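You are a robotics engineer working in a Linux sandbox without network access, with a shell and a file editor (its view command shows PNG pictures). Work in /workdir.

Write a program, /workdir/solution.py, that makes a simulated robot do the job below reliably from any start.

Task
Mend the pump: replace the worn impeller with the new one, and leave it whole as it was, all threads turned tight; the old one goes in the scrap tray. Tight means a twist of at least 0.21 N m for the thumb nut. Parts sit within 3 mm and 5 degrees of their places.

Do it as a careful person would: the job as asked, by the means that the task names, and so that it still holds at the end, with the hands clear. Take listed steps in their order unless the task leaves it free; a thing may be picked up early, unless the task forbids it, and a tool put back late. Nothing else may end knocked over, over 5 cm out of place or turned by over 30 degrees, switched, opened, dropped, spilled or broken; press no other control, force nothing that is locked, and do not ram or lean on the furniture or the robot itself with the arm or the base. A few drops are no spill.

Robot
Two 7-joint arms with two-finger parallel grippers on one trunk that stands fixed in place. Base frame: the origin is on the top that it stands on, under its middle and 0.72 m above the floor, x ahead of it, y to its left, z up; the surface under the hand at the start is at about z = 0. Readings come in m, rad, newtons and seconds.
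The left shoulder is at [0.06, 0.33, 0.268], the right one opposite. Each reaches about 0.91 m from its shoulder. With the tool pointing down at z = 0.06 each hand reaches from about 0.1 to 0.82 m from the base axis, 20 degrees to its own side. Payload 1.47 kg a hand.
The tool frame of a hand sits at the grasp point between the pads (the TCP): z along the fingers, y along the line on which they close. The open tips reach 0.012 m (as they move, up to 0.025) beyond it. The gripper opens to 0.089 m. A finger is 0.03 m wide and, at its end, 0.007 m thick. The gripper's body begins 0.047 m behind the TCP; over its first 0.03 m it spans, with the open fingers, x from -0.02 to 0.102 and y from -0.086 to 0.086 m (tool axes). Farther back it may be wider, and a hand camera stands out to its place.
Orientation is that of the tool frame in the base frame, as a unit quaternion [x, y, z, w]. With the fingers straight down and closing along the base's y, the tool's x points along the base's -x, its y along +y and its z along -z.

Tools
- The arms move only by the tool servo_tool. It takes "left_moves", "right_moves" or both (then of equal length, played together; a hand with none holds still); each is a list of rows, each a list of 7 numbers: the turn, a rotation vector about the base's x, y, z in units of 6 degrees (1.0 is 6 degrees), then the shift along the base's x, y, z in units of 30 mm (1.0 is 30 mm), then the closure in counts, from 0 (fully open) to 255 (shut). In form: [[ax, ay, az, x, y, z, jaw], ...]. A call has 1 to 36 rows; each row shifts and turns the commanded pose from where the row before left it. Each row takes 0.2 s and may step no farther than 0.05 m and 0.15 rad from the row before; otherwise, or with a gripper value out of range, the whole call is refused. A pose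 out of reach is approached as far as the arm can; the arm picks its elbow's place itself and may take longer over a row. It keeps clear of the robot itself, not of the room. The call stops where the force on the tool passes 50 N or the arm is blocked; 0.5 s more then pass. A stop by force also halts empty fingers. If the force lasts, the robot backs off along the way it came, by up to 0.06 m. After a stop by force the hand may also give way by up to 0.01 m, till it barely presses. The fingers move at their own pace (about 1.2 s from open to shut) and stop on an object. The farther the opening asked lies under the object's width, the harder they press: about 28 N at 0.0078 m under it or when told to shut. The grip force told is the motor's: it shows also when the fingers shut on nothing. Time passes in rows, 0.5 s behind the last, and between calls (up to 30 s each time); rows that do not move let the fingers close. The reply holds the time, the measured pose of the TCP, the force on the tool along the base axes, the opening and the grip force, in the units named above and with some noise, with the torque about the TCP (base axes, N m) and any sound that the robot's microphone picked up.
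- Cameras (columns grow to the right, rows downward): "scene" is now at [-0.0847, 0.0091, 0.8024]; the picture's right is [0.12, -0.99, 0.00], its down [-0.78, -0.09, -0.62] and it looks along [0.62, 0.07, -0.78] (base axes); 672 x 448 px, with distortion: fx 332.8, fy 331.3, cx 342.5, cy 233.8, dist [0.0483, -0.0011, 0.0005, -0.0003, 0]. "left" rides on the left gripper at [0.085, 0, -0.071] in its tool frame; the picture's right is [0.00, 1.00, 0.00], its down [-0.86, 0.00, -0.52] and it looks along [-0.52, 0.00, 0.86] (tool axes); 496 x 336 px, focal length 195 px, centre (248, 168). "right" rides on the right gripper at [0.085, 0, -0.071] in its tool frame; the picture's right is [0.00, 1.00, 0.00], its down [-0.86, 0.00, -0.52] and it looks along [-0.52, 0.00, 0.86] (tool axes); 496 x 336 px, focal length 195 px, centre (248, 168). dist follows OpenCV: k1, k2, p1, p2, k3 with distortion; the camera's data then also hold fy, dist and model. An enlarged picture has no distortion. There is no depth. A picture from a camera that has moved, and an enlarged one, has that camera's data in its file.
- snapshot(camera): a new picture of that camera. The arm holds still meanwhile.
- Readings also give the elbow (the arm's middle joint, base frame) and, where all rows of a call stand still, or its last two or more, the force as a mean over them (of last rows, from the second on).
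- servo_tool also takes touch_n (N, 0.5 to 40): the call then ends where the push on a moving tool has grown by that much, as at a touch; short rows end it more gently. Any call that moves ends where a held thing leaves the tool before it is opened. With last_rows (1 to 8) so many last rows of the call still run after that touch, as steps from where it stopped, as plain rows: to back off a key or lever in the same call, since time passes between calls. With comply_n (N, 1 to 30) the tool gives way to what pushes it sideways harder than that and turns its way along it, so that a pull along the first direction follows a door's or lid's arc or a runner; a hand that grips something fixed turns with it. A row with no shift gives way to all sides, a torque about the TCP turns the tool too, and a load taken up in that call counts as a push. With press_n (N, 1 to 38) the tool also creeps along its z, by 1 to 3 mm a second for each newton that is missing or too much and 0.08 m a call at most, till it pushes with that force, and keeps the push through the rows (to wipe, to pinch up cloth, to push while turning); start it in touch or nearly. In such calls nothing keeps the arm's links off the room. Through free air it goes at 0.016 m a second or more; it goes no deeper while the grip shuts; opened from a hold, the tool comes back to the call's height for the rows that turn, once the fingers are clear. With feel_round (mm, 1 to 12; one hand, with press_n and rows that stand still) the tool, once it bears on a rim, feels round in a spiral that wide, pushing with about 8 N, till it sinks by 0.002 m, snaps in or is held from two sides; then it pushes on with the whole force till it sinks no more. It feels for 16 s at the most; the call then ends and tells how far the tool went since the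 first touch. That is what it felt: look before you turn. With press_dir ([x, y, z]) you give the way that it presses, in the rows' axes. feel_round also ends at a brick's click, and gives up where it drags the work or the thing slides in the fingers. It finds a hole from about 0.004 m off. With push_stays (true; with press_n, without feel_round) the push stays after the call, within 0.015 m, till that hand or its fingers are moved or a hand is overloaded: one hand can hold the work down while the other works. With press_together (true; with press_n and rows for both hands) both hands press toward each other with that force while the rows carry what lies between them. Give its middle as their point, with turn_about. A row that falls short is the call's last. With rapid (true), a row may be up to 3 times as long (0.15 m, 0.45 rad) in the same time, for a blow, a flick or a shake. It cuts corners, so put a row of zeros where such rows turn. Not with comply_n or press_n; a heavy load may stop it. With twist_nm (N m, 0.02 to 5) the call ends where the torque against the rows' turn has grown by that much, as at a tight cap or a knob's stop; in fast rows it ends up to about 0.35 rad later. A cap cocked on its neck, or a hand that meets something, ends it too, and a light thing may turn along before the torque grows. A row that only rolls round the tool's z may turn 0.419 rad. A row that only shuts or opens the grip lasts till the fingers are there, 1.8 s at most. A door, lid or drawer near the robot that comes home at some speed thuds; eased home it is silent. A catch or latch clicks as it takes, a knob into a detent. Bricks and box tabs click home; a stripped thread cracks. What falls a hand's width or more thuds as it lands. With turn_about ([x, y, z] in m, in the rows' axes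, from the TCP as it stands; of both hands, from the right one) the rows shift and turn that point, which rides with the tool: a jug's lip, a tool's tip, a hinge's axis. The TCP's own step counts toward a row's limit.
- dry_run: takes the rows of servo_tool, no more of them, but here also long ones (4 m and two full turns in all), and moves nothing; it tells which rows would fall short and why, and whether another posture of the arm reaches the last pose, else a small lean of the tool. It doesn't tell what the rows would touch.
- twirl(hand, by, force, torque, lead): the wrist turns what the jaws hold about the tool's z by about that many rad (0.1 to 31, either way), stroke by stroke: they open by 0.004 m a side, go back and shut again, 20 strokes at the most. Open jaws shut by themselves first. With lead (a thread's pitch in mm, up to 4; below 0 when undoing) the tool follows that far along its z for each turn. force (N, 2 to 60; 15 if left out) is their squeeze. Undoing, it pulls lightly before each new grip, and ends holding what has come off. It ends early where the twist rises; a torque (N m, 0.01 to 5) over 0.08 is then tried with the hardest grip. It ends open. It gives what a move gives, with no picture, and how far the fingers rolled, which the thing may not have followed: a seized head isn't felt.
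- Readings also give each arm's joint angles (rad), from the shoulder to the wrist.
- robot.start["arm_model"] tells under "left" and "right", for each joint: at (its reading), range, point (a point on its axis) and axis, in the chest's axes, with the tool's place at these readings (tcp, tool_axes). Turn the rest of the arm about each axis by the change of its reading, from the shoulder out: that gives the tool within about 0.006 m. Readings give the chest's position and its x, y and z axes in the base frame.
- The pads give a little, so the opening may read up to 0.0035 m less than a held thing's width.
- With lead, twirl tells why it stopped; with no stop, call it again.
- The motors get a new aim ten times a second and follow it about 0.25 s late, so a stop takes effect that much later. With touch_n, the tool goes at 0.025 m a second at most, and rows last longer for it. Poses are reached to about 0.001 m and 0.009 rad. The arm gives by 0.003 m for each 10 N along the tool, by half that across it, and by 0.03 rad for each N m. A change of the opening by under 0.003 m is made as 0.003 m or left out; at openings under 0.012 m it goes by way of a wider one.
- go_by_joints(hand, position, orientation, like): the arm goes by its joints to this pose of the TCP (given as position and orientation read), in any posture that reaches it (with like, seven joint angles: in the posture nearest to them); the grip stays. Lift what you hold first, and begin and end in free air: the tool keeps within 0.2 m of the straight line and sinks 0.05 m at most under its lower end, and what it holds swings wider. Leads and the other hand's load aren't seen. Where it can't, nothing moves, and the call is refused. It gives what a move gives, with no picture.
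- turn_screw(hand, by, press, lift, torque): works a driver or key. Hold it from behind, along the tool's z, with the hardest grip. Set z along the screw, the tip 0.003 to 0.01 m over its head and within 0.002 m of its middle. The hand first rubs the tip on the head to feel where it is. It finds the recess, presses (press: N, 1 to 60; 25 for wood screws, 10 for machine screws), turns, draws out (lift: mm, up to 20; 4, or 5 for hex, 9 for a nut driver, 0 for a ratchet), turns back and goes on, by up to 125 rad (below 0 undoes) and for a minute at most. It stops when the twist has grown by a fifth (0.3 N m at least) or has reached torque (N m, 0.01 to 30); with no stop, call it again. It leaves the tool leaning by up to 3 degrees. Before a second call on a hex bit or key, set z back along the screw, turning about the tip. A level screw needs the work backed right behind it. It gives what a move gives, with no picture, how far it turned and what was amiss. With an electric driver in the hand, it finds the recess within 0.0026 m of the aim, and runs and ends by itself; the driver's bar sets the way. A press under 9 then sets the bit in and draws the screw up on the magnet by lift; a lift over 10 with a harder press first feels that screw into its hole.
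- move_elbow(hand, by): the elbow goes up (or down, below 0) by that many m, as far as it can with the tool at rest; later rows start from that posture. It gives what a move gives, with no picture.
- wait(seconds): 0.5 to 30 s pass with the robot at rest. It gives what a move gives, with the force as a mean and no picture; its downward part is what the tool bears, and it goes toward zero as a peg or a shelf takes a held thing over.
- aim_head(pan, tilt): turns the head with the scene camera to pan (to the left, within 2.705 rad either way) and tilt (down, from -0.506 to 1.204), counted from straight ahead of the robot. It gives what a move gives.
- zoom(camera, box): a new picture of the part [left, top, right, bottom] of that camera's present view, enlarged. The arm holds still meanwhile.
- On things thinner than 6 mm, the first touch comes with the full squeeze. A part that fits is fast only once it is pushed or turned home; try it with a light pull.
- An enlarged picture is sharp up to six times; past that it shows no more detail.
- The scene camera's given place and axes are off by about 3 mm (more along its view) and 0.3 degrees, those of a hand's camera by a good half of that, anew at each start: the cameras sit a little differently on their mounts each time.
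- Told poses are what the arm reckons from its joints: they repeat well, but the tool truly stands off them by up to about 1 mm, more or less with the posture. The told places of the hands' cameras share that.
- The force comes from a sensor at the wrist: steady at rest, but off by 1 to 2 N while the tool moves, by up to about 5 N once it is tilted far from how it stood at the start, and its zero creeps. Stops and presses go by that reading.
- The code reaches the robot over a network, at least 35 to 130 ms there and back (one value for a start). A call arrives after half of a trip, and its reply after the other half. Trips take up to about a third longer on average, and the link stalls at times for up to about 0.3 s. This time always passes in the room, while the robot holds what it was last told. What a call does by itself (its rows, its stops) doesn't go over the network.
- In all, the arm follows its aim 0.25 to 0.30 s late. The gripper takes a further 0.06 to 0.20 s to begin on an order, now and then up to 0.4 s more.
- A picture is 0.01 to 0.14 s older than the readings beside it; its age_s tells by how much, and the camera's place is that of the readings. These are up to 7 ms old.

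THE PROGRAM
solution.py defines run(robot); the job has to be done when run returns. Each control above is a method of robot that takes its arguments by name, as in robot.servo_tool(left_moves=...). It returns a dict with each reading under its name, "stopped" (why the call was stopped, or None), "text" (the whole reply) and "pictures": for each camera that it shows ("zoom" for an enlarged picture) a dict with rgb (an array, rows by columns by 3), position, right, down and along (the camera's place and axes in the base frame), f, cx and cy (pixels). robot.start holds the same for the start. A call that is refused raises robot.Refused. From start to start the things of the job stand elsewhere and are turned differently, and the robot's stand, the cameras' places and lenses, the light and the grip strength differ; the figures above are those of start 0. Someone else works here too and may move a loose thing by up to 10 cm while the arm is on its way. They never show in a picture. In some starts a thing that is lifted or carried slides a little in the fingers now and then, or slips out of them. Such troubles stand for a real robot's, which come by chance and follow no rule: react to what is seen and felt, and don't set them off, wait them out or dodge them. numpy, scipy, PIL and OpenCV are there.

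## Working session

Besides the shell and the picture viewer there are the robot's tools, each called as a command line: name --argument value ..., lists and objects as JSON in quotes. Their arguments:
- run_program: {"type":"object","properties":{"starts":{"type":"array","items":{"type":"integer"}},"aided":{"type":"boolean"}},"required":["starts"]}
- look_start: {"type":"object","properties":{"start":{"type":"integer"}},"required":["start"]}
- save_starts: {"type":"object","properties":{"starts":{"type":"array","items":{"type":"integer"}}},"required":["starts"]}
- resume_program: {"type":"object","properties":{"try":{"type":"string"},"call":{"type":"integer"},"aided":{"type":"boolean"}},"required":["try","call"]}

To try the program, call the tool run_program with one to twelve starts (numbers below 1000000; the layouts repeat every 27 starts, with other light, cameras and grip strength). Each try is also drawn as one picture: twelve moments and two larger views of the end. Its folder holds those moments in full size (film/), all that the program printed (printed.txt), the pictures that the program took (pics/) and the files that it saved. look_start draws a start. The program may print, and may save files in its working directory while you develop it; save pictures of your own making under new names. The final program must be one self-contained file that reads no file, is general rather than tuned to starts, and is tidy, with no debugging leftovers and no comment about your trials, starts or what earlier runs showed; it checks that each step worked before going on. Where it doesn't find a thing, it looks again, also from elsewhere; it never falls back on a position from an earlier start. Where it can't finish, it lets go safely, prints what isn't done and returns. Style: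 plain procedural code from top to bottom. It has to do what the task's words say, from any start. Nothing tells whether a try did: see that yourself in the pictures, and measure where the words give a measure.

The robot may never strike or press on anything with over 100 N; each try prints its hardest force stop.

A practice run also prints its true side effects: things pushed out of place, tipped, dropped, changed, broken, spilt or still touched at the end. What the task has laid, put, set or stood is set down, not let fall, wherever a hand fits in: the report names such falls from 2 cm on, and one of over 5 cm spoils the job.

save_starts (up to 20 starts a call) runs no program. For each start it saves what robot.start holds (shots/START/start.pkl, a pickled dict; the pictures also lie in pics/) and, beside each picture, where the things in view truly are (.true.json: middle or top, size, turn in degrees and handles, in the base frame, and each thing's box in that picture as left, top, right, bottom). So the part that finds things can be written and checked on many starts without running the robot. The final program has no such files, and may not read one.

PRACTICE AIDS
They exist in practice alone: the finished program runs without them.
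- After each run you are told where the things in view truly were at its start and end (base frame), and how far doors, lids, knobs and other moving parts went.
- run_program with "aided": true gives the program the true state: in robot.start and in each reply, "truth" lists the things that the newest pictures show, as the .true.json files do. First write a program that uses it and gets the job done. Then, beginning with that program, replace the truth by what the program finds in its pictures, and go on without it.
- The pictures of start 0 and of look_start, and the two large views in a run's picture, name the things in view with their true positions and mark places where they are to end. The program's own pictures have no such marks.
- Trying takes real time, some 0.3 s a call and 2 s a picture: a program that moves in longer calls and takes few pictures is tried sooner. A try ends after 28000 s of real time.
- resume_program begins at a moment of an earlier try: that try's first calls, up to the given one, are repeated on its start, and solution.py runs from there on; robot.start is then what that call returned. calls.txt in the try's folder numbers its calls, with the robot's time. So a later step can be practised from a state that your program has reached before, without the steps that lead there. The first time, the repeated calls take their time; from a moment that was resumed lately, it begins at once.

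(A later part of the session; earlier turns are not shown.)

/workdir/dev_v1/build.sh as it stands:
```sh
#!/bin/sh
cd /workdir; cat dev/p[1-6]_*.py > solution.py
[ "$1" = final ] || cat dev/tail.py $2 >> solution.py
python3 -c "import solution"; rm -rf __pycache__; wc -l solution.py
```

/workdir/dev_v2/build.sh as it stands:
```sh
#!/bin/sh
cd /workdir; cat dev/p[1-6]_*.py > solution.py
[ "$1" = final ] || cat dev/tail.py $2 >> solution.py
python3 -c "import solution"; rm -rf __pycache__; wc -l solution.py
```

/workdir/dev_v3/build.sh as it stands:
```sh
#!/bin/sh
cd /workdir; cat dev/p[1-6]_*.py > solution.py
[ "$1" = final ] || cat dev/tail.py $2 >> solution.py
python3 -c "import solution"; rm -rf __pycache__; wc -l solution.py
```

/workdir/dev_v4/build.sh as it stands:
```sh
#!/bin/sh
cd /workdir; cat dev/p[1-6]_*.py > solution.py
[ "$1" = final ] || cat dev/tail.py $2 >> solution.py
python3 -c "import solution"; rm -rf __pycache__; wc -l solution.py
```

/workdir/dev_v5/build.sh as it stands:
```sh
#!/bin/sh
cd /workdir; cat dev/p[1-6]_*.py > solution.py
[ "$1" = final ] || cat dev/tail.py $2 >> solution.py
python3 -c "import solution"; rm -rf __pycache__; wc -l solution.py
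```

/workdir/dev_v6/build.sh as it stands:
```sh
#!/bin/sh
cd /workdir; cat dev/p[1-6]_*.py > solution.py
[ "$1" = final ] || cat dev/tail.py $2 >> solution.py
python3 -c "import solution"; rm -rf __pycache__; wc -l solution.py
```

run_program --starts '[731,733,736,740,742,743,749,753,754,755,734,758]'

```text
start 731: the program ran to its end; ended at 1049 s after 638 calls; force stops 0; side effects: none; picture: runs/062_start731/film.png
truly, at the start (base frame, m): new impeller middle [0.09, 0.17, 0.02], turned 156.0 degrees; pump cover middle [0.24, 0.05, 0.09], turned -90.0 degrees; thumb nut middle [0.24, 0.118, 0.089], turned -90.0 degrees; thumb nut middle [0.24, -0.018, 0.089], turned -90.0 degrees; worn impeller middle [0.24, 0.05, 0.072], turned -90.0 degrees; scrap top [0.297, 0.228, 0.004], turned 166.0 degrees; leaflet middle [0.553, 0.134, 0.133], turned -100.0 degrees; scrap tray middle [0.297, 0.228, 0.018], turned 166.0 degrees
truly, at the end (base frame, m): new impeller middle [0.24, 0.05, 0.072], turned 156.0 degrees; pump cover middle [0.241, 0.05, 0.09], turned -90.0 degrees; thumb nut middle [0.24, 0.118, 0.089], turned -124.0 degrees; thumb nut middle [0.24, -0.018, 0.089], turned 105.0 degrees; worn impeller middle [0.295, 0.235, 0.024], turned -90.0 degrees; scrap top [0.297, 0.228, 0.004], turned 166.0 degrees
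188.4 Setback: the thumb nut slipped out of the fingers
235.9 Setback: the fingers met something on the way to the thumb nut
1049.3 The pump is mended.

start 733: the program ran to its end; ended at 881 s after 497 calls; force stops 0; side effects: none; picture: runs/062_start733/film.png
truly, at the start (base frame, m): new impeller middle [0.389, 0.39, 0.02], turned -81.0 degrees; pump cover middle [0.311, 0.255, 0.09], turned -135.0 degrees; thumb nut middle [0.359, 0.303, 0.089], turned -135.0 degrees; thumb nut middle [0.263, 0.207, 0.089], turned -135.0 degrees; worn impeller middle [0.311, 0.255, 0.072], turned -135.0 degrees; scrap top [0.551, 0.325, 0.004], turned -135.0 degrees; leaflet middle [0.617, 0.105, 0.133], turned -136.0 degrees; scrap tray middle [0.551, 0.325, 0.018], turned -135.0 degrees
truly, at the end (base frame, m): new impeller middle [0.311, 0.255, 0.072], turned -81.0 degrees; pump cover middle [0.312, 0.254, 0.09], turned -135.0 degrees; thumb nut middle [0.359, 0.303, 0.089], turned 9.0 degrees; thumb nut middle [0.263, 0.207, 0.089], turned 79.0 degrees; worn impeller middle [0.555, 0.33, 0.024], turned -75.0 degrees; scrap top [0.551, 0.325, 0.004], turned -135.0 degrees
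881.0 The pump is mended.

start 736: the program ran to its end; ended at 969 s after 538 calls; force stops 0; side effects: none; picture: runs/062_start736/film.png
truly, at the start (base frame, m): new impeller middle [0.18, 0.316, 0.02], turned -55.0 degrees; pump cover middle [0.311, 0.255, 0.09], turned -135.0 degrees; thumb nut middle [0.359, 0.303, 0.089], turned -135.0 degrees; thumb nut middle [0.263, 0.207, 0.089], turned -135.0 degrees; worn impeller middle [0.311, 0.255, 0.072], turned -135.0 degrees; scrap top [0.472, 0.368, 0.004], turned 89.0 degrees; scrap tray middle [0.472, 0.368, 0.018], turned 89.0 degrees; leaflet middle [0.673, 0.137, 0.133], turned -129.0 degrees
truly, at the end (base frame, m): new impeller middle [0.311, 0.254, 0.072], turned -144.0 degrees; pump cover middle [0.311, 0.255, 0.09], turned -135.0 degrees; thumb nut middle [0.359, 0.303, 0.089], turned 22.0 degrees; thumb nut middle [0.263, 0.207, 0.089], turned 84.0 degrees; worn impeller middle [0.475, 0.369, 0.024], turned -135.0 degrees; scrap top [0.472, 0.368, 0.004], turned 89.0 degrees
969.1 The pump is mended.

start 740: the program ran to its end; ended at 837 s after 482 calls; force stops 0; side effects: none; picture: runs/062_start740/film.png
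truly, at the start (base frame, m): new impeller middle [0.1, 0.108, 0.02], turned 75.0 degrees; pump cover middle [0.19, 0.0, 0.09], turned -90.0 degrees; thumb nut middle [0.19, 0.068, 0.089], turned -90.0 degrees; thumb nut middle [0.19, -0.068, 0.089], turned -90.0 degrees; worn impeller middle [0.19, 0.0, 0.072], turned -90.0 degrees; scrap top [0.263, 0.18, 0.004], turned 33.0 degrees; leaflet middle [0.496, 0.067, 0.133], turned -90.0 degrees; scrap tray middle [0.263, 0.18, 0.018], turned 33.0 degrees
truly, at the end (base frame, m): new impeller middle [0.19, 0.0, 0.072], turned 74.0 degrees; pump cover middle [0.19, 0.001, 0.09], turned -90.0 degrees; thumb nut middle [0.19, 0.068, 0.089], turned -84.0 degrees; thumb nut middle [0.19, -0.068, 0.089], turned -137.0 degrees; worn impeller middle [0.266, 0.177, 0.024], turned -67.0 degrees; scrap top [0.263, 0.18, 0.004], turned 33.0 degrees
836.6 The pump is mended.

start 742: the program ran to its end; ended at 813 s after 527 calls; force stops 0; side effects: none; picture: runs/062_start742/film.png
truly, at the start (base frame, m): new impeller middle [0.064, 0.126, 0.02], turned 90.0 degrees; pump cover middle [0.24, 0.05, 0.09], turned -90.0 degrees; thumb nut middle [0.24, 0.118, 0.089], turned -90.0 degrees; thumb nut middle [0.24, -0.018, 0.089], turned -90.0 degrees; worn impeller middle [0.24, 0.05, 0.072], turned -90.0 degrees; scrap top [0.306, 0.207, 0.004], turned -92.0 degrees; leaflet middle [0.521, 0.112, 0.133], turned -87.0 degrees; scrap tray middle [0.306, 0.207, 0.018], turned -92.0 degrees
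truly, at the end (base frame, m): new impeller middle [0.24, 0.05, 0.072], turned 76.0 degrees; pump cover middle [0.241, 0.05, 0.09], turned -90.0 degrees; thumb nut middle [0.24, 0.118, 0.089], turned 146.0 degrees; thumb nut middle [0.24, -0.018, 0.089], turned 90.0 degrees; worn impeller middle [0.304, 0.21, 0.024], turned -90.0 degrees; scrap top [0.306, 0.207, 0.004], turned -92.0 degrees
813.0 The pump is mended.

start 743: the program ran to its end; ended at 880 s after 514 calls; force stops 0; side effects: none; picture: runs/062_start743/film.png
truly, at the start (base frame, m): new impeller middle [0.496, -0.266, 0.02], turned -161.0 degrees; pump cover middle [0.29, -0.276, 0.09], turned 135.0 degrees; thumb nut middle [0.338, -0.324, 0.089], turned 135.0 degrees; thumb nut middle [0.242, -0.228, 0.089], turned 135.0 degrees; worn impeller middle [0.29, -0.276, 0.072], turned 135.0 degrees; scrap top [0.361, -0.516, 0.004], turned 135.0 degrees; scrap tray middle [0.361, -0.516, 0.018], turned 135.0 degrees; leaflet middle [0.199, -0.649, 0.133], turned 131.0 degrees
truly, at the end (base frame, m): new impeller middle [0.29, -0.275, 0.072], turned -162.0 degrees; pump cover middle [0.29, -0.276, 0.09], turned 135.0 degrees; thumb nut middle [0.338, -0.324, 0.089], turned 27.0 degrees; thumb nut middle [0.242, -0.228, 0.089], turned 177.0 degrees; worn impeller middle [0.36, -0.515, 0.024], turned 135.0 degrees; scrap top [0.361, -0.516, 0.004], turned 135.0 degrees
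411.0 Setback: the fingers missed the new impeller
879.8 The pump is mended.

start 749: the program ran to its end; ended at 869 s after 490 calls; force stops 0; side effects: none; picture: runs/062_start749/film.png
truly, at the start (base frame, m): new impeller middle [0.096, 0.097, 0.02], turned -85.0 degrees; pump cover middle [0.19, 0.0, 0.09], turned -90.0 degrees; thumb nut middle [0.19, 0.068, 0.089], turned -90.0 degrees; thumb nut middle [0.19, -0.068, 0.089], turned -90.0 degrees; worn impeller middle [0.19, 0.0, 0.072], turned -90.0 degrees; scrap top [0.266, 0.172, 0.004], turned -41.0 degrees; leaflet middle [0.522, 0.169, 0.133], turned -89.0 degrees; scrap tray middle [0.266, 0.172, 0.018], turned -41.0 degrees
truly, at the end (base frame, m): new impeller middle [0.19, 0.0, 0.072], turned -82.0 degrees; pump cover middle [0.191, 0.0, 0.09], turned -90.0 degrees; thumb nut middle [0.19, 0.068, 0.089], turned -140.0 degrees; thumb nut middle [0.19, -0.068, 0.089], turned 107.0 degrees; worn impeller middle [0.266, 0.175, 0.024], turned -90.0 degrees; scrap top [0.266, 0.172, 0.004], turned -41.0 degrees
868.5 The pump is mended.

start 753: the program ran to its end; ended at 1001 s after 558 calls; force stops 0; side effects: none; picture: runs/062_start753/film.png
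truly, at the start (base frame, m): new impeller middle [0.262, 0.405, 0.02], turned -11.0 degrees; pump cover middle [0.24, 0.255, 0.09], turned -135.0 degrees; thumb nut middle [0.288, 0.303, 0.089], turned -135.0 degrees; thumb nut middle [0.192, 0.207, 0.089], turned -135.0 degrees; worn impeller middle [0.24, 0.255, 0.072], turned -135.0 degrees; scrap top [0.481, 0.325, 0.004], turned -135.0 degrees; leaflet middle [0.505, 0.085, 0.133], turned -135.0 degrees; scrap tray middle [0.481, 0.325, 0.018], turned -135.0 degrees
truly, at the end (base frame, m): new impeller middle [0.24, 0.254, 0.072], turned -11.0 degrees; pump cover middle [0.24, 0.255, 0.09], turned -135.0 degrees; thumb nut middle [0.288, 0.303, 0.089], turned 88.0 degrees; thumb nut middle [0.192, 0.207, 0.089], turned -78.0 degrees; worn impeller middle [0.481, 0.33, 0.024], turned 180.0 degrees; scrap top [0.481, 0.325, 0.004], turned -135.0 degrees
1001.3 The pump is mended.

start 754: the program ran to its end; ended at 778 s after 462 calls; force stops 0; side effects: none; picture: runs/062_start754/film.png
truly, at the start (base frame, m): new impeller middle [0.481, 0.227, 0.02], turned -94.0 degrees; pump cover middle [0.5, 0.06, 0.09], turned 180.0 degrees; thumb nut middle [0.568, 0.06, 0.089], turned 180.0 degrees; thumb nut middle [0.432, 0.06, 0.089], turned 180.0 degrees; worn impeller middle [0.5, 0.06, 0.072], turned 180.0 degrees; scrap top [0.72, -0.06, 0.004], turned 180.0 degrees; leaflet middle [0.592, -0.288, 0.133], turned -179.0 degrees
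truly, at the end (base frame, m): pump cover middle [0.5, 0.059, 0.09], turned 180.0 degrees; thumb nut middle [0.568, 0.06, 0.089], turned -152.0 degrees; thumb nut middle [0.432, 0.06, 0.089], turned -14.0 degrees; worn impeller middle [0.721, -0.065, 0.024], turned -169.0 degrees; scrap top [0.72, -0.06, 0.004], turned 180.0 degrees
778.4 The pump is mended.

start 755: the program ran to its end; ended at 976 s after 536 calls; force stops 0; side effects: none; picture: runs/062_start755/film.png
truly, at the start (base frame, m): new impeller middle [0.502, 0.228, 0.02], turned 25.0 degrees; pump cover middle [0.45, 0.06, 0.09], turned 180.0 degrees; thumb nut middle [0.518, 0.06, 0.089], turned 180.0 degrees; thumb nut middle [0.382, 0.06, 0.089], turned 180.0 degrees; worn impeller middle [0.45, 0.06, 0.072], turned 180.0 degrees; scrap top [0.67, -0.06, 0.004], turned 180.0 degrees; leaflet middle [0.576, -0.291, 0.133], turned 178.0 degrees; scrap tray middle [0.67, -0.06, 0.018], turned 180.0 degrees
truly, at the end (base frame, m): new impeller middle [0.45, 0.059, 0.072], turned 25.0 degrees; pump cover middle [0.451, 0.059, 0.09], turned 180.0 degrees; thumb nut middle [0.518, 0.06, 0.089], turned -136.0 degrees; thumb nut middle [0.382, 0.06, 0.089], turned -9.0 degrees; worn impeller middle [0.674, -0.064, 0.024], turned 180.0 degrees; scrap top [0.67, -0.06, 0.004], turned 180.0 degrees
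197.0 Setback: the thumb nut slipped out of the fingers
509.5 Setback: the fingers missed the pump cover
976.0 The pump is mended.

start 734: the program ran to its end; ended at 755 s after 454 calls; force stops 0; side effects: none; picture: runs/062_start734/film.png
truly, at the start (base frame, m): new impeller middle [0.686, -0.243, 0.02], turned -163.0 degrees; pump cover middle [0.396, -0.17, 0.09], turned 135.0 degrees; thumb nut middle [0.444, -0.218, 0.089], turned 135.0 degrees; thumb nut middle [0.348, -0.122, 0.089], turned 135.0 degrees; worn impeller middle [0.396, -0.17, 0.072], turned 135.0 degrees; scrap top [0.467, -0.41, 0.004], turned 135.0 degrees; leaflet middle [0.321, -0.537, 0.133], turned 135.0 degrees; scrap tray middle [0.467, -0.41, 0.018], turned 135.0 degrees
truly, at the end (base frame, m): new impeller middle [0.396, -0.17, 0.072], turned -163.0 degrees; pump cover middle [0.396, -0.169, 0.09], turned 135.0 degrees; thumb nut middle [0.444, -0.218, 0.089], turned 104.0 degrees; thumb nut middle [0.348, -0.122, 0.089], turned -149.0 degrees; worn impeller middle [0.471, -0.405, 0.024], turned 135.0 degrees; scrap top [0.467, -0.41, 0.004], turned 135.0 degrees; clipper lever middle [0.025, -0.951, 0.56], turned to -45.0 degrees (shut -45.0, open 8.0)
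truly, parts that move: clipper lever turns from -45 (shut) to 8 (open) degrees: -45 at the start, -45 to -45 on the way, -45 at the end
754.9 The pump is mended.

start 758: the program ran to its end; ended at 888 s after 580 calls; force stops 0; side effects: none; picture: runs/062_start758/film.png
truly, at the start (base frame, m): new impeller middle [0.09, 0.17, 0.02], turned 156.0 degrees; pump cover middle [0.24, 0.05, 0.09], turned -90.0 degrees; thumb nut middle [0.24, 0.118, 0.089], turned -90.0 degrees; thumb nut middle [0.24, -0.018, 0.089], turned -90.0 degrees; worn impeller middle [0.24, 0.05, 0.072], turned -90.0 degrees; scrap top [0.297, 0.228, 0.004], turned 166.0 degrees; leaflet middle [0.552, 0.134, 0.133], turned -100.0 degrees; scrap tray middle [0.297, 0.228, 0.018], turned 166.0 degrees
truly, at the end (base frame, m): new impeller middle [0.24, 0.05, 0.072], turned 166.0 degrees; pump cover middle [0.24, 0.051, 0.09], turned -90.0 degrees; thumb nut middle [0.24, 0.118, 0.089], turned -151.0 degrees; thumb nut middle [0.24, -0.018, 0.089], turned 104.0 degrees; worn impeller middle [0.299, 0.232, 0.024], turned -93.0 degrees; scrap top [0.297, 0.228, 0.004], turned 166.0 degrees
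524.3 Setback: the pump cover slipped out of the fingers
888.0 The pump is mended.
```

```bash
cd /workdir && cp -r dev dev_v10 && dev/build.sh final && wc -l solution.py && awk 'length>120' solution.py | wc -l && python3 -m py_compile solution.py && grep -n -i -E "debug|trial|start [0-9]|open\(|imwrite|pickle|truth|TODO" solution.py
```

```text
1735 solution.py
1735 solution.py
0
```

```bash
cd /workdir && sed -n 1,520p solution.py
```

```text
"""Mend the pump: swap the worn impeller for the new one and close the pump again.

The two thumb nuts and the cover are taken off and stood on the bench, the worn
impeller is laid in the scrap tray, the new one is set on the shaft, and cover
and nuts go back to where they were measured before they came off.

Lengths are in m, angles in rad. A part's place is the middle of its foot.
"""
import re
from contextlib import suppress
from itertools import chain, combinations, islice, product
from types import SimpleNamespace

import cv2
import numpy as np
from scipy import ndimage
from scipy.optimize import least_squares
from scipy.spatial.transform import Rotation as Rot

UP = np.array([0.0, 0.0, 1.0])

# The robot.
SHOULDER = {"left": np.array([0.06, 0.33, 0.268]), "right": np.array([0.06, -0.33, 0.268])}
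POLE = np.array([-0.01, 0.0, 0.0])      # the foot of the head's mast
SIDE = {"left": 1.0, "right": -1.0}
FULL_OPENING = 0.089
TIP = 0.025                  # fingertips beyond the TCP at a narrow opening
HALF_FINGER = 0.015          # half of a finger's width
SPIN_LIMIT = 2.85            # the last joint is kept within this
SPIN_MIDDLE = -0.3           # the left camera's turn from outward in the middle of that range
PARK_AZIMUTH = 2.0           # an idle arm points this far to its own side
TUCK_AZIMUTH = 2.4           # or this far, if the pump is close to its shoulder
UPRIGHT_REACH = 0.45         # with the hand this far from the shoulder, the upper arm can stand upright
CRUISE = 0.44                # TCP height for swinging an arm in or out
LOOKOUT = 0.35               # TCP height for searching the bench
HOVER = 0.07                 # how far over its grasp a hand looks at a part
HEADINGS = np.arange(24) * np.pi / 12
HAND_CAMERA = SimpleNamespace(at=np.array([0.085, 0.0, -0.071]), f=194.6, size=(496, 336),
                              axes=np.array([[0, 1, 0], [-0.8545, 0, -0.5195], [-0.5195, 0, 0.8545]]))
# Balls (x, y, z, radius in the tool frame) for fingers, their way in, knuckles, camera, palm and wrist.
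HAND_SHAPE = np.array([[0, 0.027, 0.011, 0.014], [0, -0.027, 0.011, 0.014], [0, 0.015, 0.011, 0.008],
                       [0, -0.015, 0.011, 0.008], [0, 0.05, -0.035, 0.025], [0, -0.05, -0.035, 0.025],
                       [0.08, 0.025, -0.075, 0.028], [0.08, -0.025, -0.075, 0.028],
                       [0, 0, -0.09, 0.043], [0, 0, -0.17, 0.05], [0, 0, -0.247, 0.055]])

# The pump.
STUD_OFFSET = 0.068          # from the shaft to each stud
STUD_TOP = 0.095
SPOUT_TOP = 0.108
OUTLET = np.array([[0.029, 0.056, 0.0], [0.029, 0.076, 0.0]])    # points under the outlet pipe, in the pump's frame
COLLAR = 0.005               # the height of the collar under a nut's knurl
PITCH = 0.001
TIGHT_TWISTS = (0.32, 0.32, 0.3, 0.28, 0.26, 0.25)    # N m asked for in turn; 0.21 is the least that will do
PUSHES = (6, 12, 18, 36)     # N, tried in turn on a part that binds on its pin
PROBES = np.array([(0, 0), (-2, 0), (2, 0), (1, 1.8), (-1, -1.8), (-1, 1.8), (1, -1.8), (-4, 0), (4, 0)]) / 1000
TRAY_WIDTH, TRAY_RIM, TRAY_FLOOR = 0.15, 0.035, 0.004

# The loose parts. width: between the pads; tips, waist: height over the foot of the fingertips
# and of the point that they pinch; leans: tool leans to take the part with;
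# mouth, rest, seat: height of the foot as it meets its pin, when pushed on, and when home;
# tint: weights of L, a and b in finding edges;
# rings: its circular edges as (x of the middle, z, radius, what of it shows);
# edge: the pinch for turning it over, with its point and its distance from the far edge (arm).
NUT = SimpleNamespace(
    radius=0.014, height=0.018, width=0.028, arm=0.0, tips=0.002, waist=0.0115, leans=(0.0, 0.26, 0.52),
    mouth=STUD_TOP, rest=0.086, seat=0.080, tint=(0.25, 1.0, 0.3),
    rings=[(0, COLLAR, 0.0137, "near"), (0, 0.018, 0.0137, "far"), (0, 0.018, 0.0036, "all"),
           (0, 0.0, 0.009, "collar"), (0, 0.0, 0.0036, "all")])
IMPELLER = SimpleNamespace(
    radius=0.036, height=0.040, width=0.022, arm=0.0, tips=0.0235, waist=0.035, leans=(0.0, 0.26, 0.52, 0.75, -0.3),
    mouth=0.080, rest=0.052, seat=0.052, tint=(1.0, 1.0, 1.0),
    rings=[(0, 0.0015, 0.036, "near"), (0, 0.0025, 0.036, "far"), (0, 0.04, 0.0093, "all"), (0, 0, 0.0045, "all")],
    edge=SimpleNamespace(point=np.array([0, 0, 0.002]), width=0.072, arm=0.036, least_lean=-0.6))
# The cover: without its ears, whole, and with the nuts on it.
PLATE = SimpleNamespace(
    tint=(1.0, 0.5, 0.5), rings=[(0, 0.008, 0.053, "flanks"), (0, 0.036, 0.019, "all"), (0, 0.036, 0.0141, "all"),
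                                 (0, 0.0, 0.053, "flanks"), (0, 0.0, 0.0141, "all")])
COVER = SimpleNamespace(
    radius=0.081, height=0.036, width=0.038, arm=0.0, tips=0.014, waist=0.028, leans=(0.0, 0.26, 0.52),
    mouth=STUD_TOP, rest=0.072, seat=0.072, tint=PLATE.tint,
    rings=PLATE.rings + [(x, z, radius, shows) for x in (STUD_OFFSET, -STUD_OFFSET) for z in (0.0, 0.008)
                         for radius, shows in ((0.0034, "all"), (0.013, "outer"))],
    edge=SimpleNamespace(point=np.array([0.070, 0, 0.004]), width=0.026, arm=0.151, least_lean=-1.3))
PUMP = SimpleNamespace(
    tint=PLATE.tint,
    rings=PLATE.rings + [(x, 0.026, radius, shows) for x in (STUD_OFFSET, -STUD_OFFSET)
                         for radius, shows in ((0.0137, "far"), (0.0036, "all"))])
LEANS = (-0.5, -0.26, 0.0, 0.26, 0.52, 0.75, 1.07)    # tool leans for taking a part that has fallen
SHUT = SimpleNamespace(width=-0.012, arm=0.0)         # the pinch of fingers that are shut all the way down
DRAG = np.linspace(0.0, 0.06, 5)                      # the way that a hemmed-in nut is drawn
ON_EDGE = 1.22               # the tilt at which an overturned part is set on its edge
EDGE_DEPTH = 0.008           # how far the fingertips reach past the point of an edge pinch

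# The map of the bench.
CELL = 0.005
GRID = np.stack(np.meshgrid(np.arange(-0.2, 1.05, CELL), np.arange(-0.85, 0.85, CELL), [0.0],
                            indexing="ij"), -1)[:, :, 0]


class Setback(Exception):
    """A step did not work out and can be tried again."""


def wrap(angle):
    return (angle + np.pi) % (2 * np.pi) - np.pi


def level(angle):
    """The horizontal unit vector at this azimuth."""
    return np.array([np.cos(angle), np.sin(angle), 0.0])


def bearing(vector):
    return np.arctan2(vector[1], vector[0])


def apart(a, b=(0.0, 0.0)):
    """Horizontal distance."""
    return np.linalg.norm(np.asarray(a)[..., :2] - np.asarray(b)[..., :2], axis=-1)


def off_line(points, a, b):
    """Horizontal distance from the stretch between a and b."""
    share = ((points - a) * (b - a))[..., :2].sum(-1) / (apart(a, b) ** 2 + 1e-9)
    return apart(points, a + share.clip(0, 1)[..., None] * (b - a))


def upright(yaw):
    return Rot.from_euler("z", yaw)


def yaw_of(turn):
    return bearing(turn.apply([1, 0, 0]))


def tilt_of(turn):
    return np.arccos(np.clip(turn.apply(UP)[2], -1, 1))


# ---------------------------------------------------------------- moving the arms

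def call(job, control, **arguments):
    """Use a control of the robot and keep its readings."""
    try:
        reply = getattr(job.robot, control)(**arguments)
    except job.robot.Refused as refusal:
        raise Setback(f"{control} was refused: {refusal}")
    job.now.update(reply)
    return reply


def tool_pose(job, hand):
    return np.array(job.now[hand + "_position"]), Rot.from_quat(job.now[hand + "_orientation"])


def attitude(heading, lean=0.0):
    """Fingers down, the camera on the side `heading`, the fingers leaning toward that side."""
    return Rot.from_euler("ZYX", [heading, -lean, np.pi])


def heading_and_lean(turn):
    across, along = turn.apply([[0, 1, 0], [0, 0, 1]])
    heading = bearing(across) + np.pi / 2
    return heading, np.arctan2(along @ level(heading), -along[2])


def tip_reach(opening):
    """How far the fingertips reach beyond the TCP."""
    return TIP - 0.013 * max((opening - 0.03) / (FULL_OPENING - 0.03), 0.0) ** 2


def raised(pose, by):
    return pose[0] + by * UP, pose[1]


def spin_joint(job, hand):
    """The last joint's angle, counted anticlockwise as seen from above."""
    return SIDE[hand] * job.now[hand + "_joint angles"][6]


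def stance_of(hand, pose, spin_near=0.0):
    """A pose about the shoulder: azimuth, radius, height, the camera's spin from outward, lean."""
    offset = pose[0] - SHOULDER[hand]
    heading, lean = heading_and_lean(pose[1])
    spin = spin_near + wrap(heading - bearing(offset) - spin_near)
    return np.array([bearing(offset), np.hypot(*offset[:2]), pose[0][2], spin, lean])


def present_stance(job, hand):
    return stance_of(hand, tool_pose(job, hand), spin_joint(job, hand))


def pose_of(hand, stance):
    azimuth, radius, height, spin, lean = stance
    position = SHOULDER[hand] + radius * level(azimuth)
    position[2] = height
    return position, attitude(azimuth + spin, lean)


def sweep(hand, stances):
    """Poses that lead through these stances on arcs about the shoulder."""
    poses = []
    for a, b in zip(stances, stances[1:]):
        change = b - a
        count = int(np.ceil(max(abs(change[0]) / 0.4, abs(change[0] + change[3]) / 0.8, 1e-6)))
        poses += [pose_of(hand, a + change * k / count) for k in range(1, count + 1)]
    return poses


def route(hand, start, goal, height):
    """Up, across at `height` or more, and down to the pose `goal`."""
    end = stance_of(hand, goal, SIDE[hand] * SPIN_MIDDLE)
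    over_start, over_end = start.copy(), end.copy()
    over_start[2], over_end[2] = max(start[2], height), max(end[2], height)
    stances = [start, over_start, over_end, end]
    if start[2] > CRUISE - 0.03:
        stances.insert(2, np.array([end[0], min(max(end[1], 0.3), 0.42), CRUISE - 0.04, end[3], end[4]]))
    return sweep(hand, stances)


def rows_through(job, hand, poses, step=np.inf, turn_step=np.inf):
    rows, (position, turn) = [], tool_pose(job, hand)
    for next_position, next_turn in poses:
        shift, twist = next_position - position, (next_turn * turn.inv()).as_rotvec()
        count = int(np.ceil(max(np.linalg.norm(shift) / step, np.linalg.norm(twist) / turn_step, 1e-6)))
        rows += [[*(twist / count / np.radians(6)), *(shift / count / 0.03), job.jaw[hand]]] * count
        position, turn = next_position, next_turn
    return rows


def roll_rows(job, hand, angle):
    """Rows that turn the upright tool on the spot, anticlockwise as seen from above."""
    count = int(np.ceil(abs(angle) / 0.41 + 1e-6))
    axis = -tool_pose(job, hand)[1].apply(UP)
    return [[*(axis * angle / count / np.radians(6)), 0, 0, 0, job.jaw[hand]]] * count


def jaw_rows(job, hand, opening):
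    job.jaw[hand] = 255 * min(max(1 - opening / FULL_OPENING, 0.0), 1.0)
    return [[0, 0, 0, 0, 0, 0, job.jaw[hand]]]


def first_short_row(job, hand, rows):
    """The index of the first row that the arm could not follow, or None."""
    reply = call(job, "dry_run", **{hand + "_moves": np.array(rows, float).tolist()})
    short = re.search(r"would fall short: rows? (\d+)", reply["text"])
    return int(short.group(1)) - 1 if short else None


def can_follow(job, hand, poses):
    rows = rows_through(job, hand, poses)
    return len(rows) <= 36 and first_short_row(job, hand, rows) is None


def holds(job, hand, part):
    width = job.now[hand + "_gripper_width"]
    return -0.004 < width - part.pinch.width < 0.0015 and job.now[hand + "_grip_force"] > 5


def snagged(job, hand, trouble):
    """The setback for a hand that met trouble; its pose is noted, so that the next try goes another way."""
    position, turn = tool_pose(job, hand)
    job.snags.append((position, heading_and_lean(turn)[0]))
    return Setback(trouble)


def play(job, hand, rows, **guards):
    """Run rows. Tells whether a guard ended them; any other stop is a setback."""
    for first in range(0, len(rows), 36):
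        batch = np.array(rows[first:first + 36], float).tolist()
        reply = call(job, "servo_tool", **{hand + "_moves": batch}, **guards)
        if job.held and not holds(job, hand, job.held):
            part, job.held = job.held, None
            part.at, part.lost, part.seated = tool_pose(job, hand)[0] * [1, 1, 0], True, False
            raise Setback(f"the {part.name} slipped out of the fingers")
        if guards and "asked" in (reply["stopped"] or ""):
            return True
        if reply["stopped"] or "out of reach" in reply["text"]:
            raise snagged(job, hand, reply["stopped"] or f"the {hand} hand fell short")
    return False


def follow(job, hand, poses, step=0.04):
    """Move through free air and make sure that the hand arrives."""
    play(job, hand, rows_through(job, hand, poses, step, 0.14))
    position, turn = tool_pose(job, hand)
    if np.linalg.norm(position - poses[-1][0]) > 0.006 or (turn * poses[-1][1].inv()).magnitude() > 0.06:
        raise snagged(job, hand, f"the {hand} hand fell short")


def settle(job, hand, pose):
    """Come to a pose nearby as closely as the arm can."""
    for _ in range(3):
        follow(job, hand, [pose], 0.015)
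        if apart(tool_pose(job, hand)[0], pose[0]) < 0.0005:
            break


def feel(job, hand, pose, force, step=0.004):
    """Move slowly toward a pose. Tells whether a push of `force` N came first."""
    return play(job, hand, rows_through(job, hand, [pose], step, 0.05), touch_n=force)


def climb(job, hand, height):
    """Go up to this height, out from under a shoulder if need be. Tells whether the way was free."""
    position, turn = tool_pose(job, hand)
    away = level(bearing(position - min(SHOULDER.values(), key=lambda shoulder: apart(shoulder, position))))
    for angle, aside in product((0.0, 0.8, -0.8, 1.6, -1.6), (0.0, 0.03, 0.06)):
        turned = upright(angle) * turn
        poses = [(position, turned), (position + aside * away + max(height - position[2], 0.002) * UP, turned)]
        if can_follow(job, hand, poses):
            return not play(job, hand, rows_through(job, hand, poses, 0.004, 0.05), touch_n=15)
    return False


def rise(job, hand, height):
    """Go up to this height; a hand that is caught under something draws back first. Tells whether it got there."""
    if climb(job, hand, height):
        return True
    position, turn = tool_pose(job, hand)
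    outward = level(bearing(position - job.pump.at)) if job.pump else np.zeros(3)
    feel(job, hand, (position + 0.05 * level(bearing(0.3 * outward - turn.apply(UP))) - 0.003 * UP, turn), 15)
    return climb(job, hand, height)


def arm_twist(job, hand):
    """How far the upper arm is turned about its length; at 0 the whole arm lies in one upright plane."""
    return abs(job.now[hand + "_joint angles"][2])


def is_wound(job, hand):
    """Whether the upper arm or the forearm has wound half way round."""
    return max(arm_twist(job, hand), abs(job.now[hand + "_joint angles"][4])) > np.pi / 2


def raise_elbow(job, hand):
    """The elbow lags behind in a sweep; left alone, it would drift down and out toward the furniture."""
    if arm_twist(job, hand) > 0.3:
        call(job, "move_elbow", hand=hand, by=0.2)


def go_untwisted(job, hand, stance):
    """Go by the joints to this stance, with the whole arm as nearly in one upright plane as it will go."""
    position, turn = pose_of(hand, stance)
    call(job, "go_by_joints", hand=hand, position=position.tolist(), orientation=turn.as_quat().tolist(),
         like=[-SIDE[hand] * stance[0], -0.2, 0.0, 1.5, 0.0, 1.8, SIDE[hand] * stance[3]])


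def align(job, hand):
    """Take the twist out of the arm, if it finds a way; the hand stays where it is."""
    stance = present_stance(job, hand)
    with suppress(Setback):
        for _ in range(4):
            if is_wound(job, hand) or arm_twist(job, hand) > 0.15:
                go_untwisted(job, hand, stance)


def go_high(job, hand, radius):
    """Raise the empty hand to the cruising height, about this far from its shoulder."""
    start = present_stance(job, hand)
    lifted = np.maximum(start, [-np.inf, 0, travel_height(job), -np.inf, -np.inf])
    for swing, reach in ((0.0, radius), (0.0, 0.38), (0.3, 0.42), (0.6, 0.42), (0.0, 0.6), (-0.3, 0.42)):
        poses = sweep(hand, [start, lifted, np.array([start[0] + SIDE[hand] * swing, reach, CRUISE, start[3], 0.0])])
        if can_follow(job, hand, poses):
            return follow(job, hand, poses, 0.048)
    climb(job, hand, LOOKOUT)
    go_untwisted(job, hand, [start[0], radius, CRUISE, 0.0, 0.0])


def unwind(job, hand):
    """Raise the elbow. An arm that has wound half way round is stood upright and turned back."""
    raise_elbow(job, hand)
    if is_wound(job, hand):
        go_high(job, hand, UPRIGHT_REACH)
        raise_elbow(job, hand)
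        align(job, hand)


def park(job, hand):
    """Raise an arm and swing it out to its own side; next to the pump, its shoulder is turned out of the way too."""
    go_high(job, hand, np.clip(present_stance(job, hand)[1], 0.3, 0.5))
    unwind(job, hand)
    crowding = job.pump is not None and apart(job.pump.at, SHOULDER[hand]) < 0.3
    home = np.array([SIDE[hand] * (TUCK_AZIMUTH if crowding else PARK_AZIMUTH), 0.35, CRUISE + 0.02, 0.0, 0.0])
    follow(job, hand, sweep(hand, [present_stance(job, hand), home]), 0.048)
    if crowding:
        align(job, hand)
    job.hand = None


def take_hand(job, hand):
    """One arm works at a time, with its elbow up, and by its own measure of the pump; the other keeps clear."""
    if job.hand not in (None, hand):
        park(job, job.hand)
    job.hand = hand
    unwind(job, hand)
    if hand in job.pump_seen:
        place_pump(job, job.pump_seen[hand])


def travel_height(job, part=None):
    """TCP height at which the fingers, and a part in them, pass over the pump."""
    top = SPOUT_TOP if job.cover.seated else STUD_TOP + 0.004
    return top + 0.015 + TIP + (max(part.kind.tips, part.pinch.arm) + 0.004 if part else 0.0)


def travel(job, hand, goal):
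    poses = route(hand, present_stance(job, hand), goal, travel_height(job, job.held))
    follow(job, hand, poses, 0.02 if job.held else 0.045)
    raise_elbow(job, hand)


# ---------------------------------------------------------------- pictures

def view_of(picture):
    """A picture in Lab colours, with its camera."""
    rgb = np.asarray(picture["rgb"])
    return SimpleNamespace(
        at=np.array(picture["position"], float),
        axes=np.array([picture["right"], picture["down"], picture["along"]], float),
        size=rgb.shape[1::-1], f=np.array([picture["f"], picture.get("fy", picture["f"])]),
        centre=np.array([picture["cx"], picture["cy"]]), dist=np.array(picture.get("dist", np.zeros(5)), float),
        lab=cv2.cvtColor(rgb.astype(np.float32) / 255, cv2.COLOR_RGB2Lab), hidden=lambda points: points[:, 2] > 9)


def remounted(view, mount):
    """The view with its camera shifted along and turned about its own axes."""
    corrected = {"at": view.at + mount[:3] @ view.axes, "axes": Rot.from_rotvec(mount[3:]).as_matrix().T @ view.axes}
    return SimpleNamespace(**{**vars(view), **corrected})


def project(view, points):
    local = (points - view.at) @ view.axes.T
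    flat = local[..., :2] / np.maximum(local[..., 2:], 1e-3)
    square = np.minimum((flat ** 2).sum(-1, keepdims=True), 4.0)
    return view.centre + view.f * flat * (1 + view.dist[0] * square + view.dist[1] * square ** 2)


def back_project(view, pixel, height):
    """Where the ray through a pixel meets the level plane at `height`."""
    bent = flat = (np.asarray(pixel) - view.centre) / view.f
    for _ in range(5):
        flat = bent / (1 + view.dist[0] * (flat @ flat) + view.dist[1] * (flat @ flat) ** 2)
    ray = np.append(flat, 1.0) @ view.axes
    return view.at + ray * (height - view.at[2]) / min(ray[2], -1e-3)


def pixel_size(view, point):
    return max((point - view.at) @ view.axes[2], 0.02) / view.f[0]


def in_frame(view, pixels):
    return ((pixels >= 0) & (pixels <= np.array(view.size) - 1)).all(-1)


def sample(image, pixels):
    """Interpolated values of an image at a two-dimensional array of pixels."""
    pixels = np.clip(pixels, -1e4, 1e4).astype(np.float32)
    return cv2.remap(image, pixels[..., 0], pixels[..., 1], cv2.INTER_LINEAR, borderMode=cv2.BORDER_REPLICATE)


def behind_fingers(job, hand, eye):
    """A test for points that the hand hides from its own camera."""
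    position, turn = tool_pose(job, hand)
    gap = job.now[hand + "_gripper_width"] / 2

    def hidden(points):
        rays = points[:, None] + np.linspace(0.01, 0.8, 40)[:, None] * (eye - points)[:, None]
        x, y, z = np.moveaxis((rays - position) @ turn.as_matrix(), -1, 0)
        finger = (abs(x) < 0.017) & (z < TIP + 0.002) & (abs(y) > gap - 0.0015) \
            & (abs(y) < gap + 0.012 + 0.7 * (TIP - z))
        return (finger | ((z < -0.045) & (x < 0.04))).any(1)

    return hidden


def hand_view(job, hand, picture):
    view = remounted(view_of(picture), job.mount.get(hand, np.zeros(6)))
    view.hidden = behind_fingers(job, hand, view.at)
    return view


def snapshot(job, camera):
    picture = call(job, "snapshot", camera=camera)["pictures"][camera]
    return view_of(picture) if camera == "scene" else hand_view(job, camera, picture)


def close_up(job, hand, point, radius):
    """An enlarged view of what lies within `radius` of a point, once the arm has come to rest."""
    call(job, "wait", seconds=0.5)
    position, turn = tool_pose(job, hand)
    local = HAND_CAMERA.axes @ (turn.inv().apply(point - position) - HAND_CAMERA.at)
    size = np.array(HAND_CAMERA.size)
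    middle = size / 2 + HAND_CAMERA.f * local[:2] / local[2]
    half = np.minimum(size / size[1] * max(HAND_CAMERA.f * radius / local[2], 30), size / 2)
    middle = np.clip(middle, half, size - half)
    box = np.round(np.concatenate([middle - half, middle + half])).astype(int).tolist()
    return hand_view(job, hand, call(job, "zoom", camera=hand, box=box)["pictures"]["zoom"])


def is_red(lab):
    return (lab[..., 1] > 22) & (lab[..., 1] > 0.9 * lab[..., 2])


def is_yellow(lab):
    return (lab[..., 2] > 35) & (lab[..., 2] > 1.8 * lab[..., 1]) & (lab[..., 0] > 35)


def is_brown(lab):
    return (lab[..., 2] > 8) & (lab[..., 1] > 3) & (lab[..., 2] > 1.1 * lab[..., 1]) & (lab[..., 0] < 50) \
        & ~is_yellow(lab)


# ---------------------------------------------------------------- fitting a part's outline

def outline(kind, eye, count=48):
    """Points and tangents of the edges that show from `eye`, all in the part's own frame."""
    points, tangents, from_top = [], [], eye[2] > 0
    for x, z, radius, shows in kind.rings:
        angles = np.linspace(0, 2 * np.pi, count if radius > 0.005 else count // 2, endpoint=False)
```

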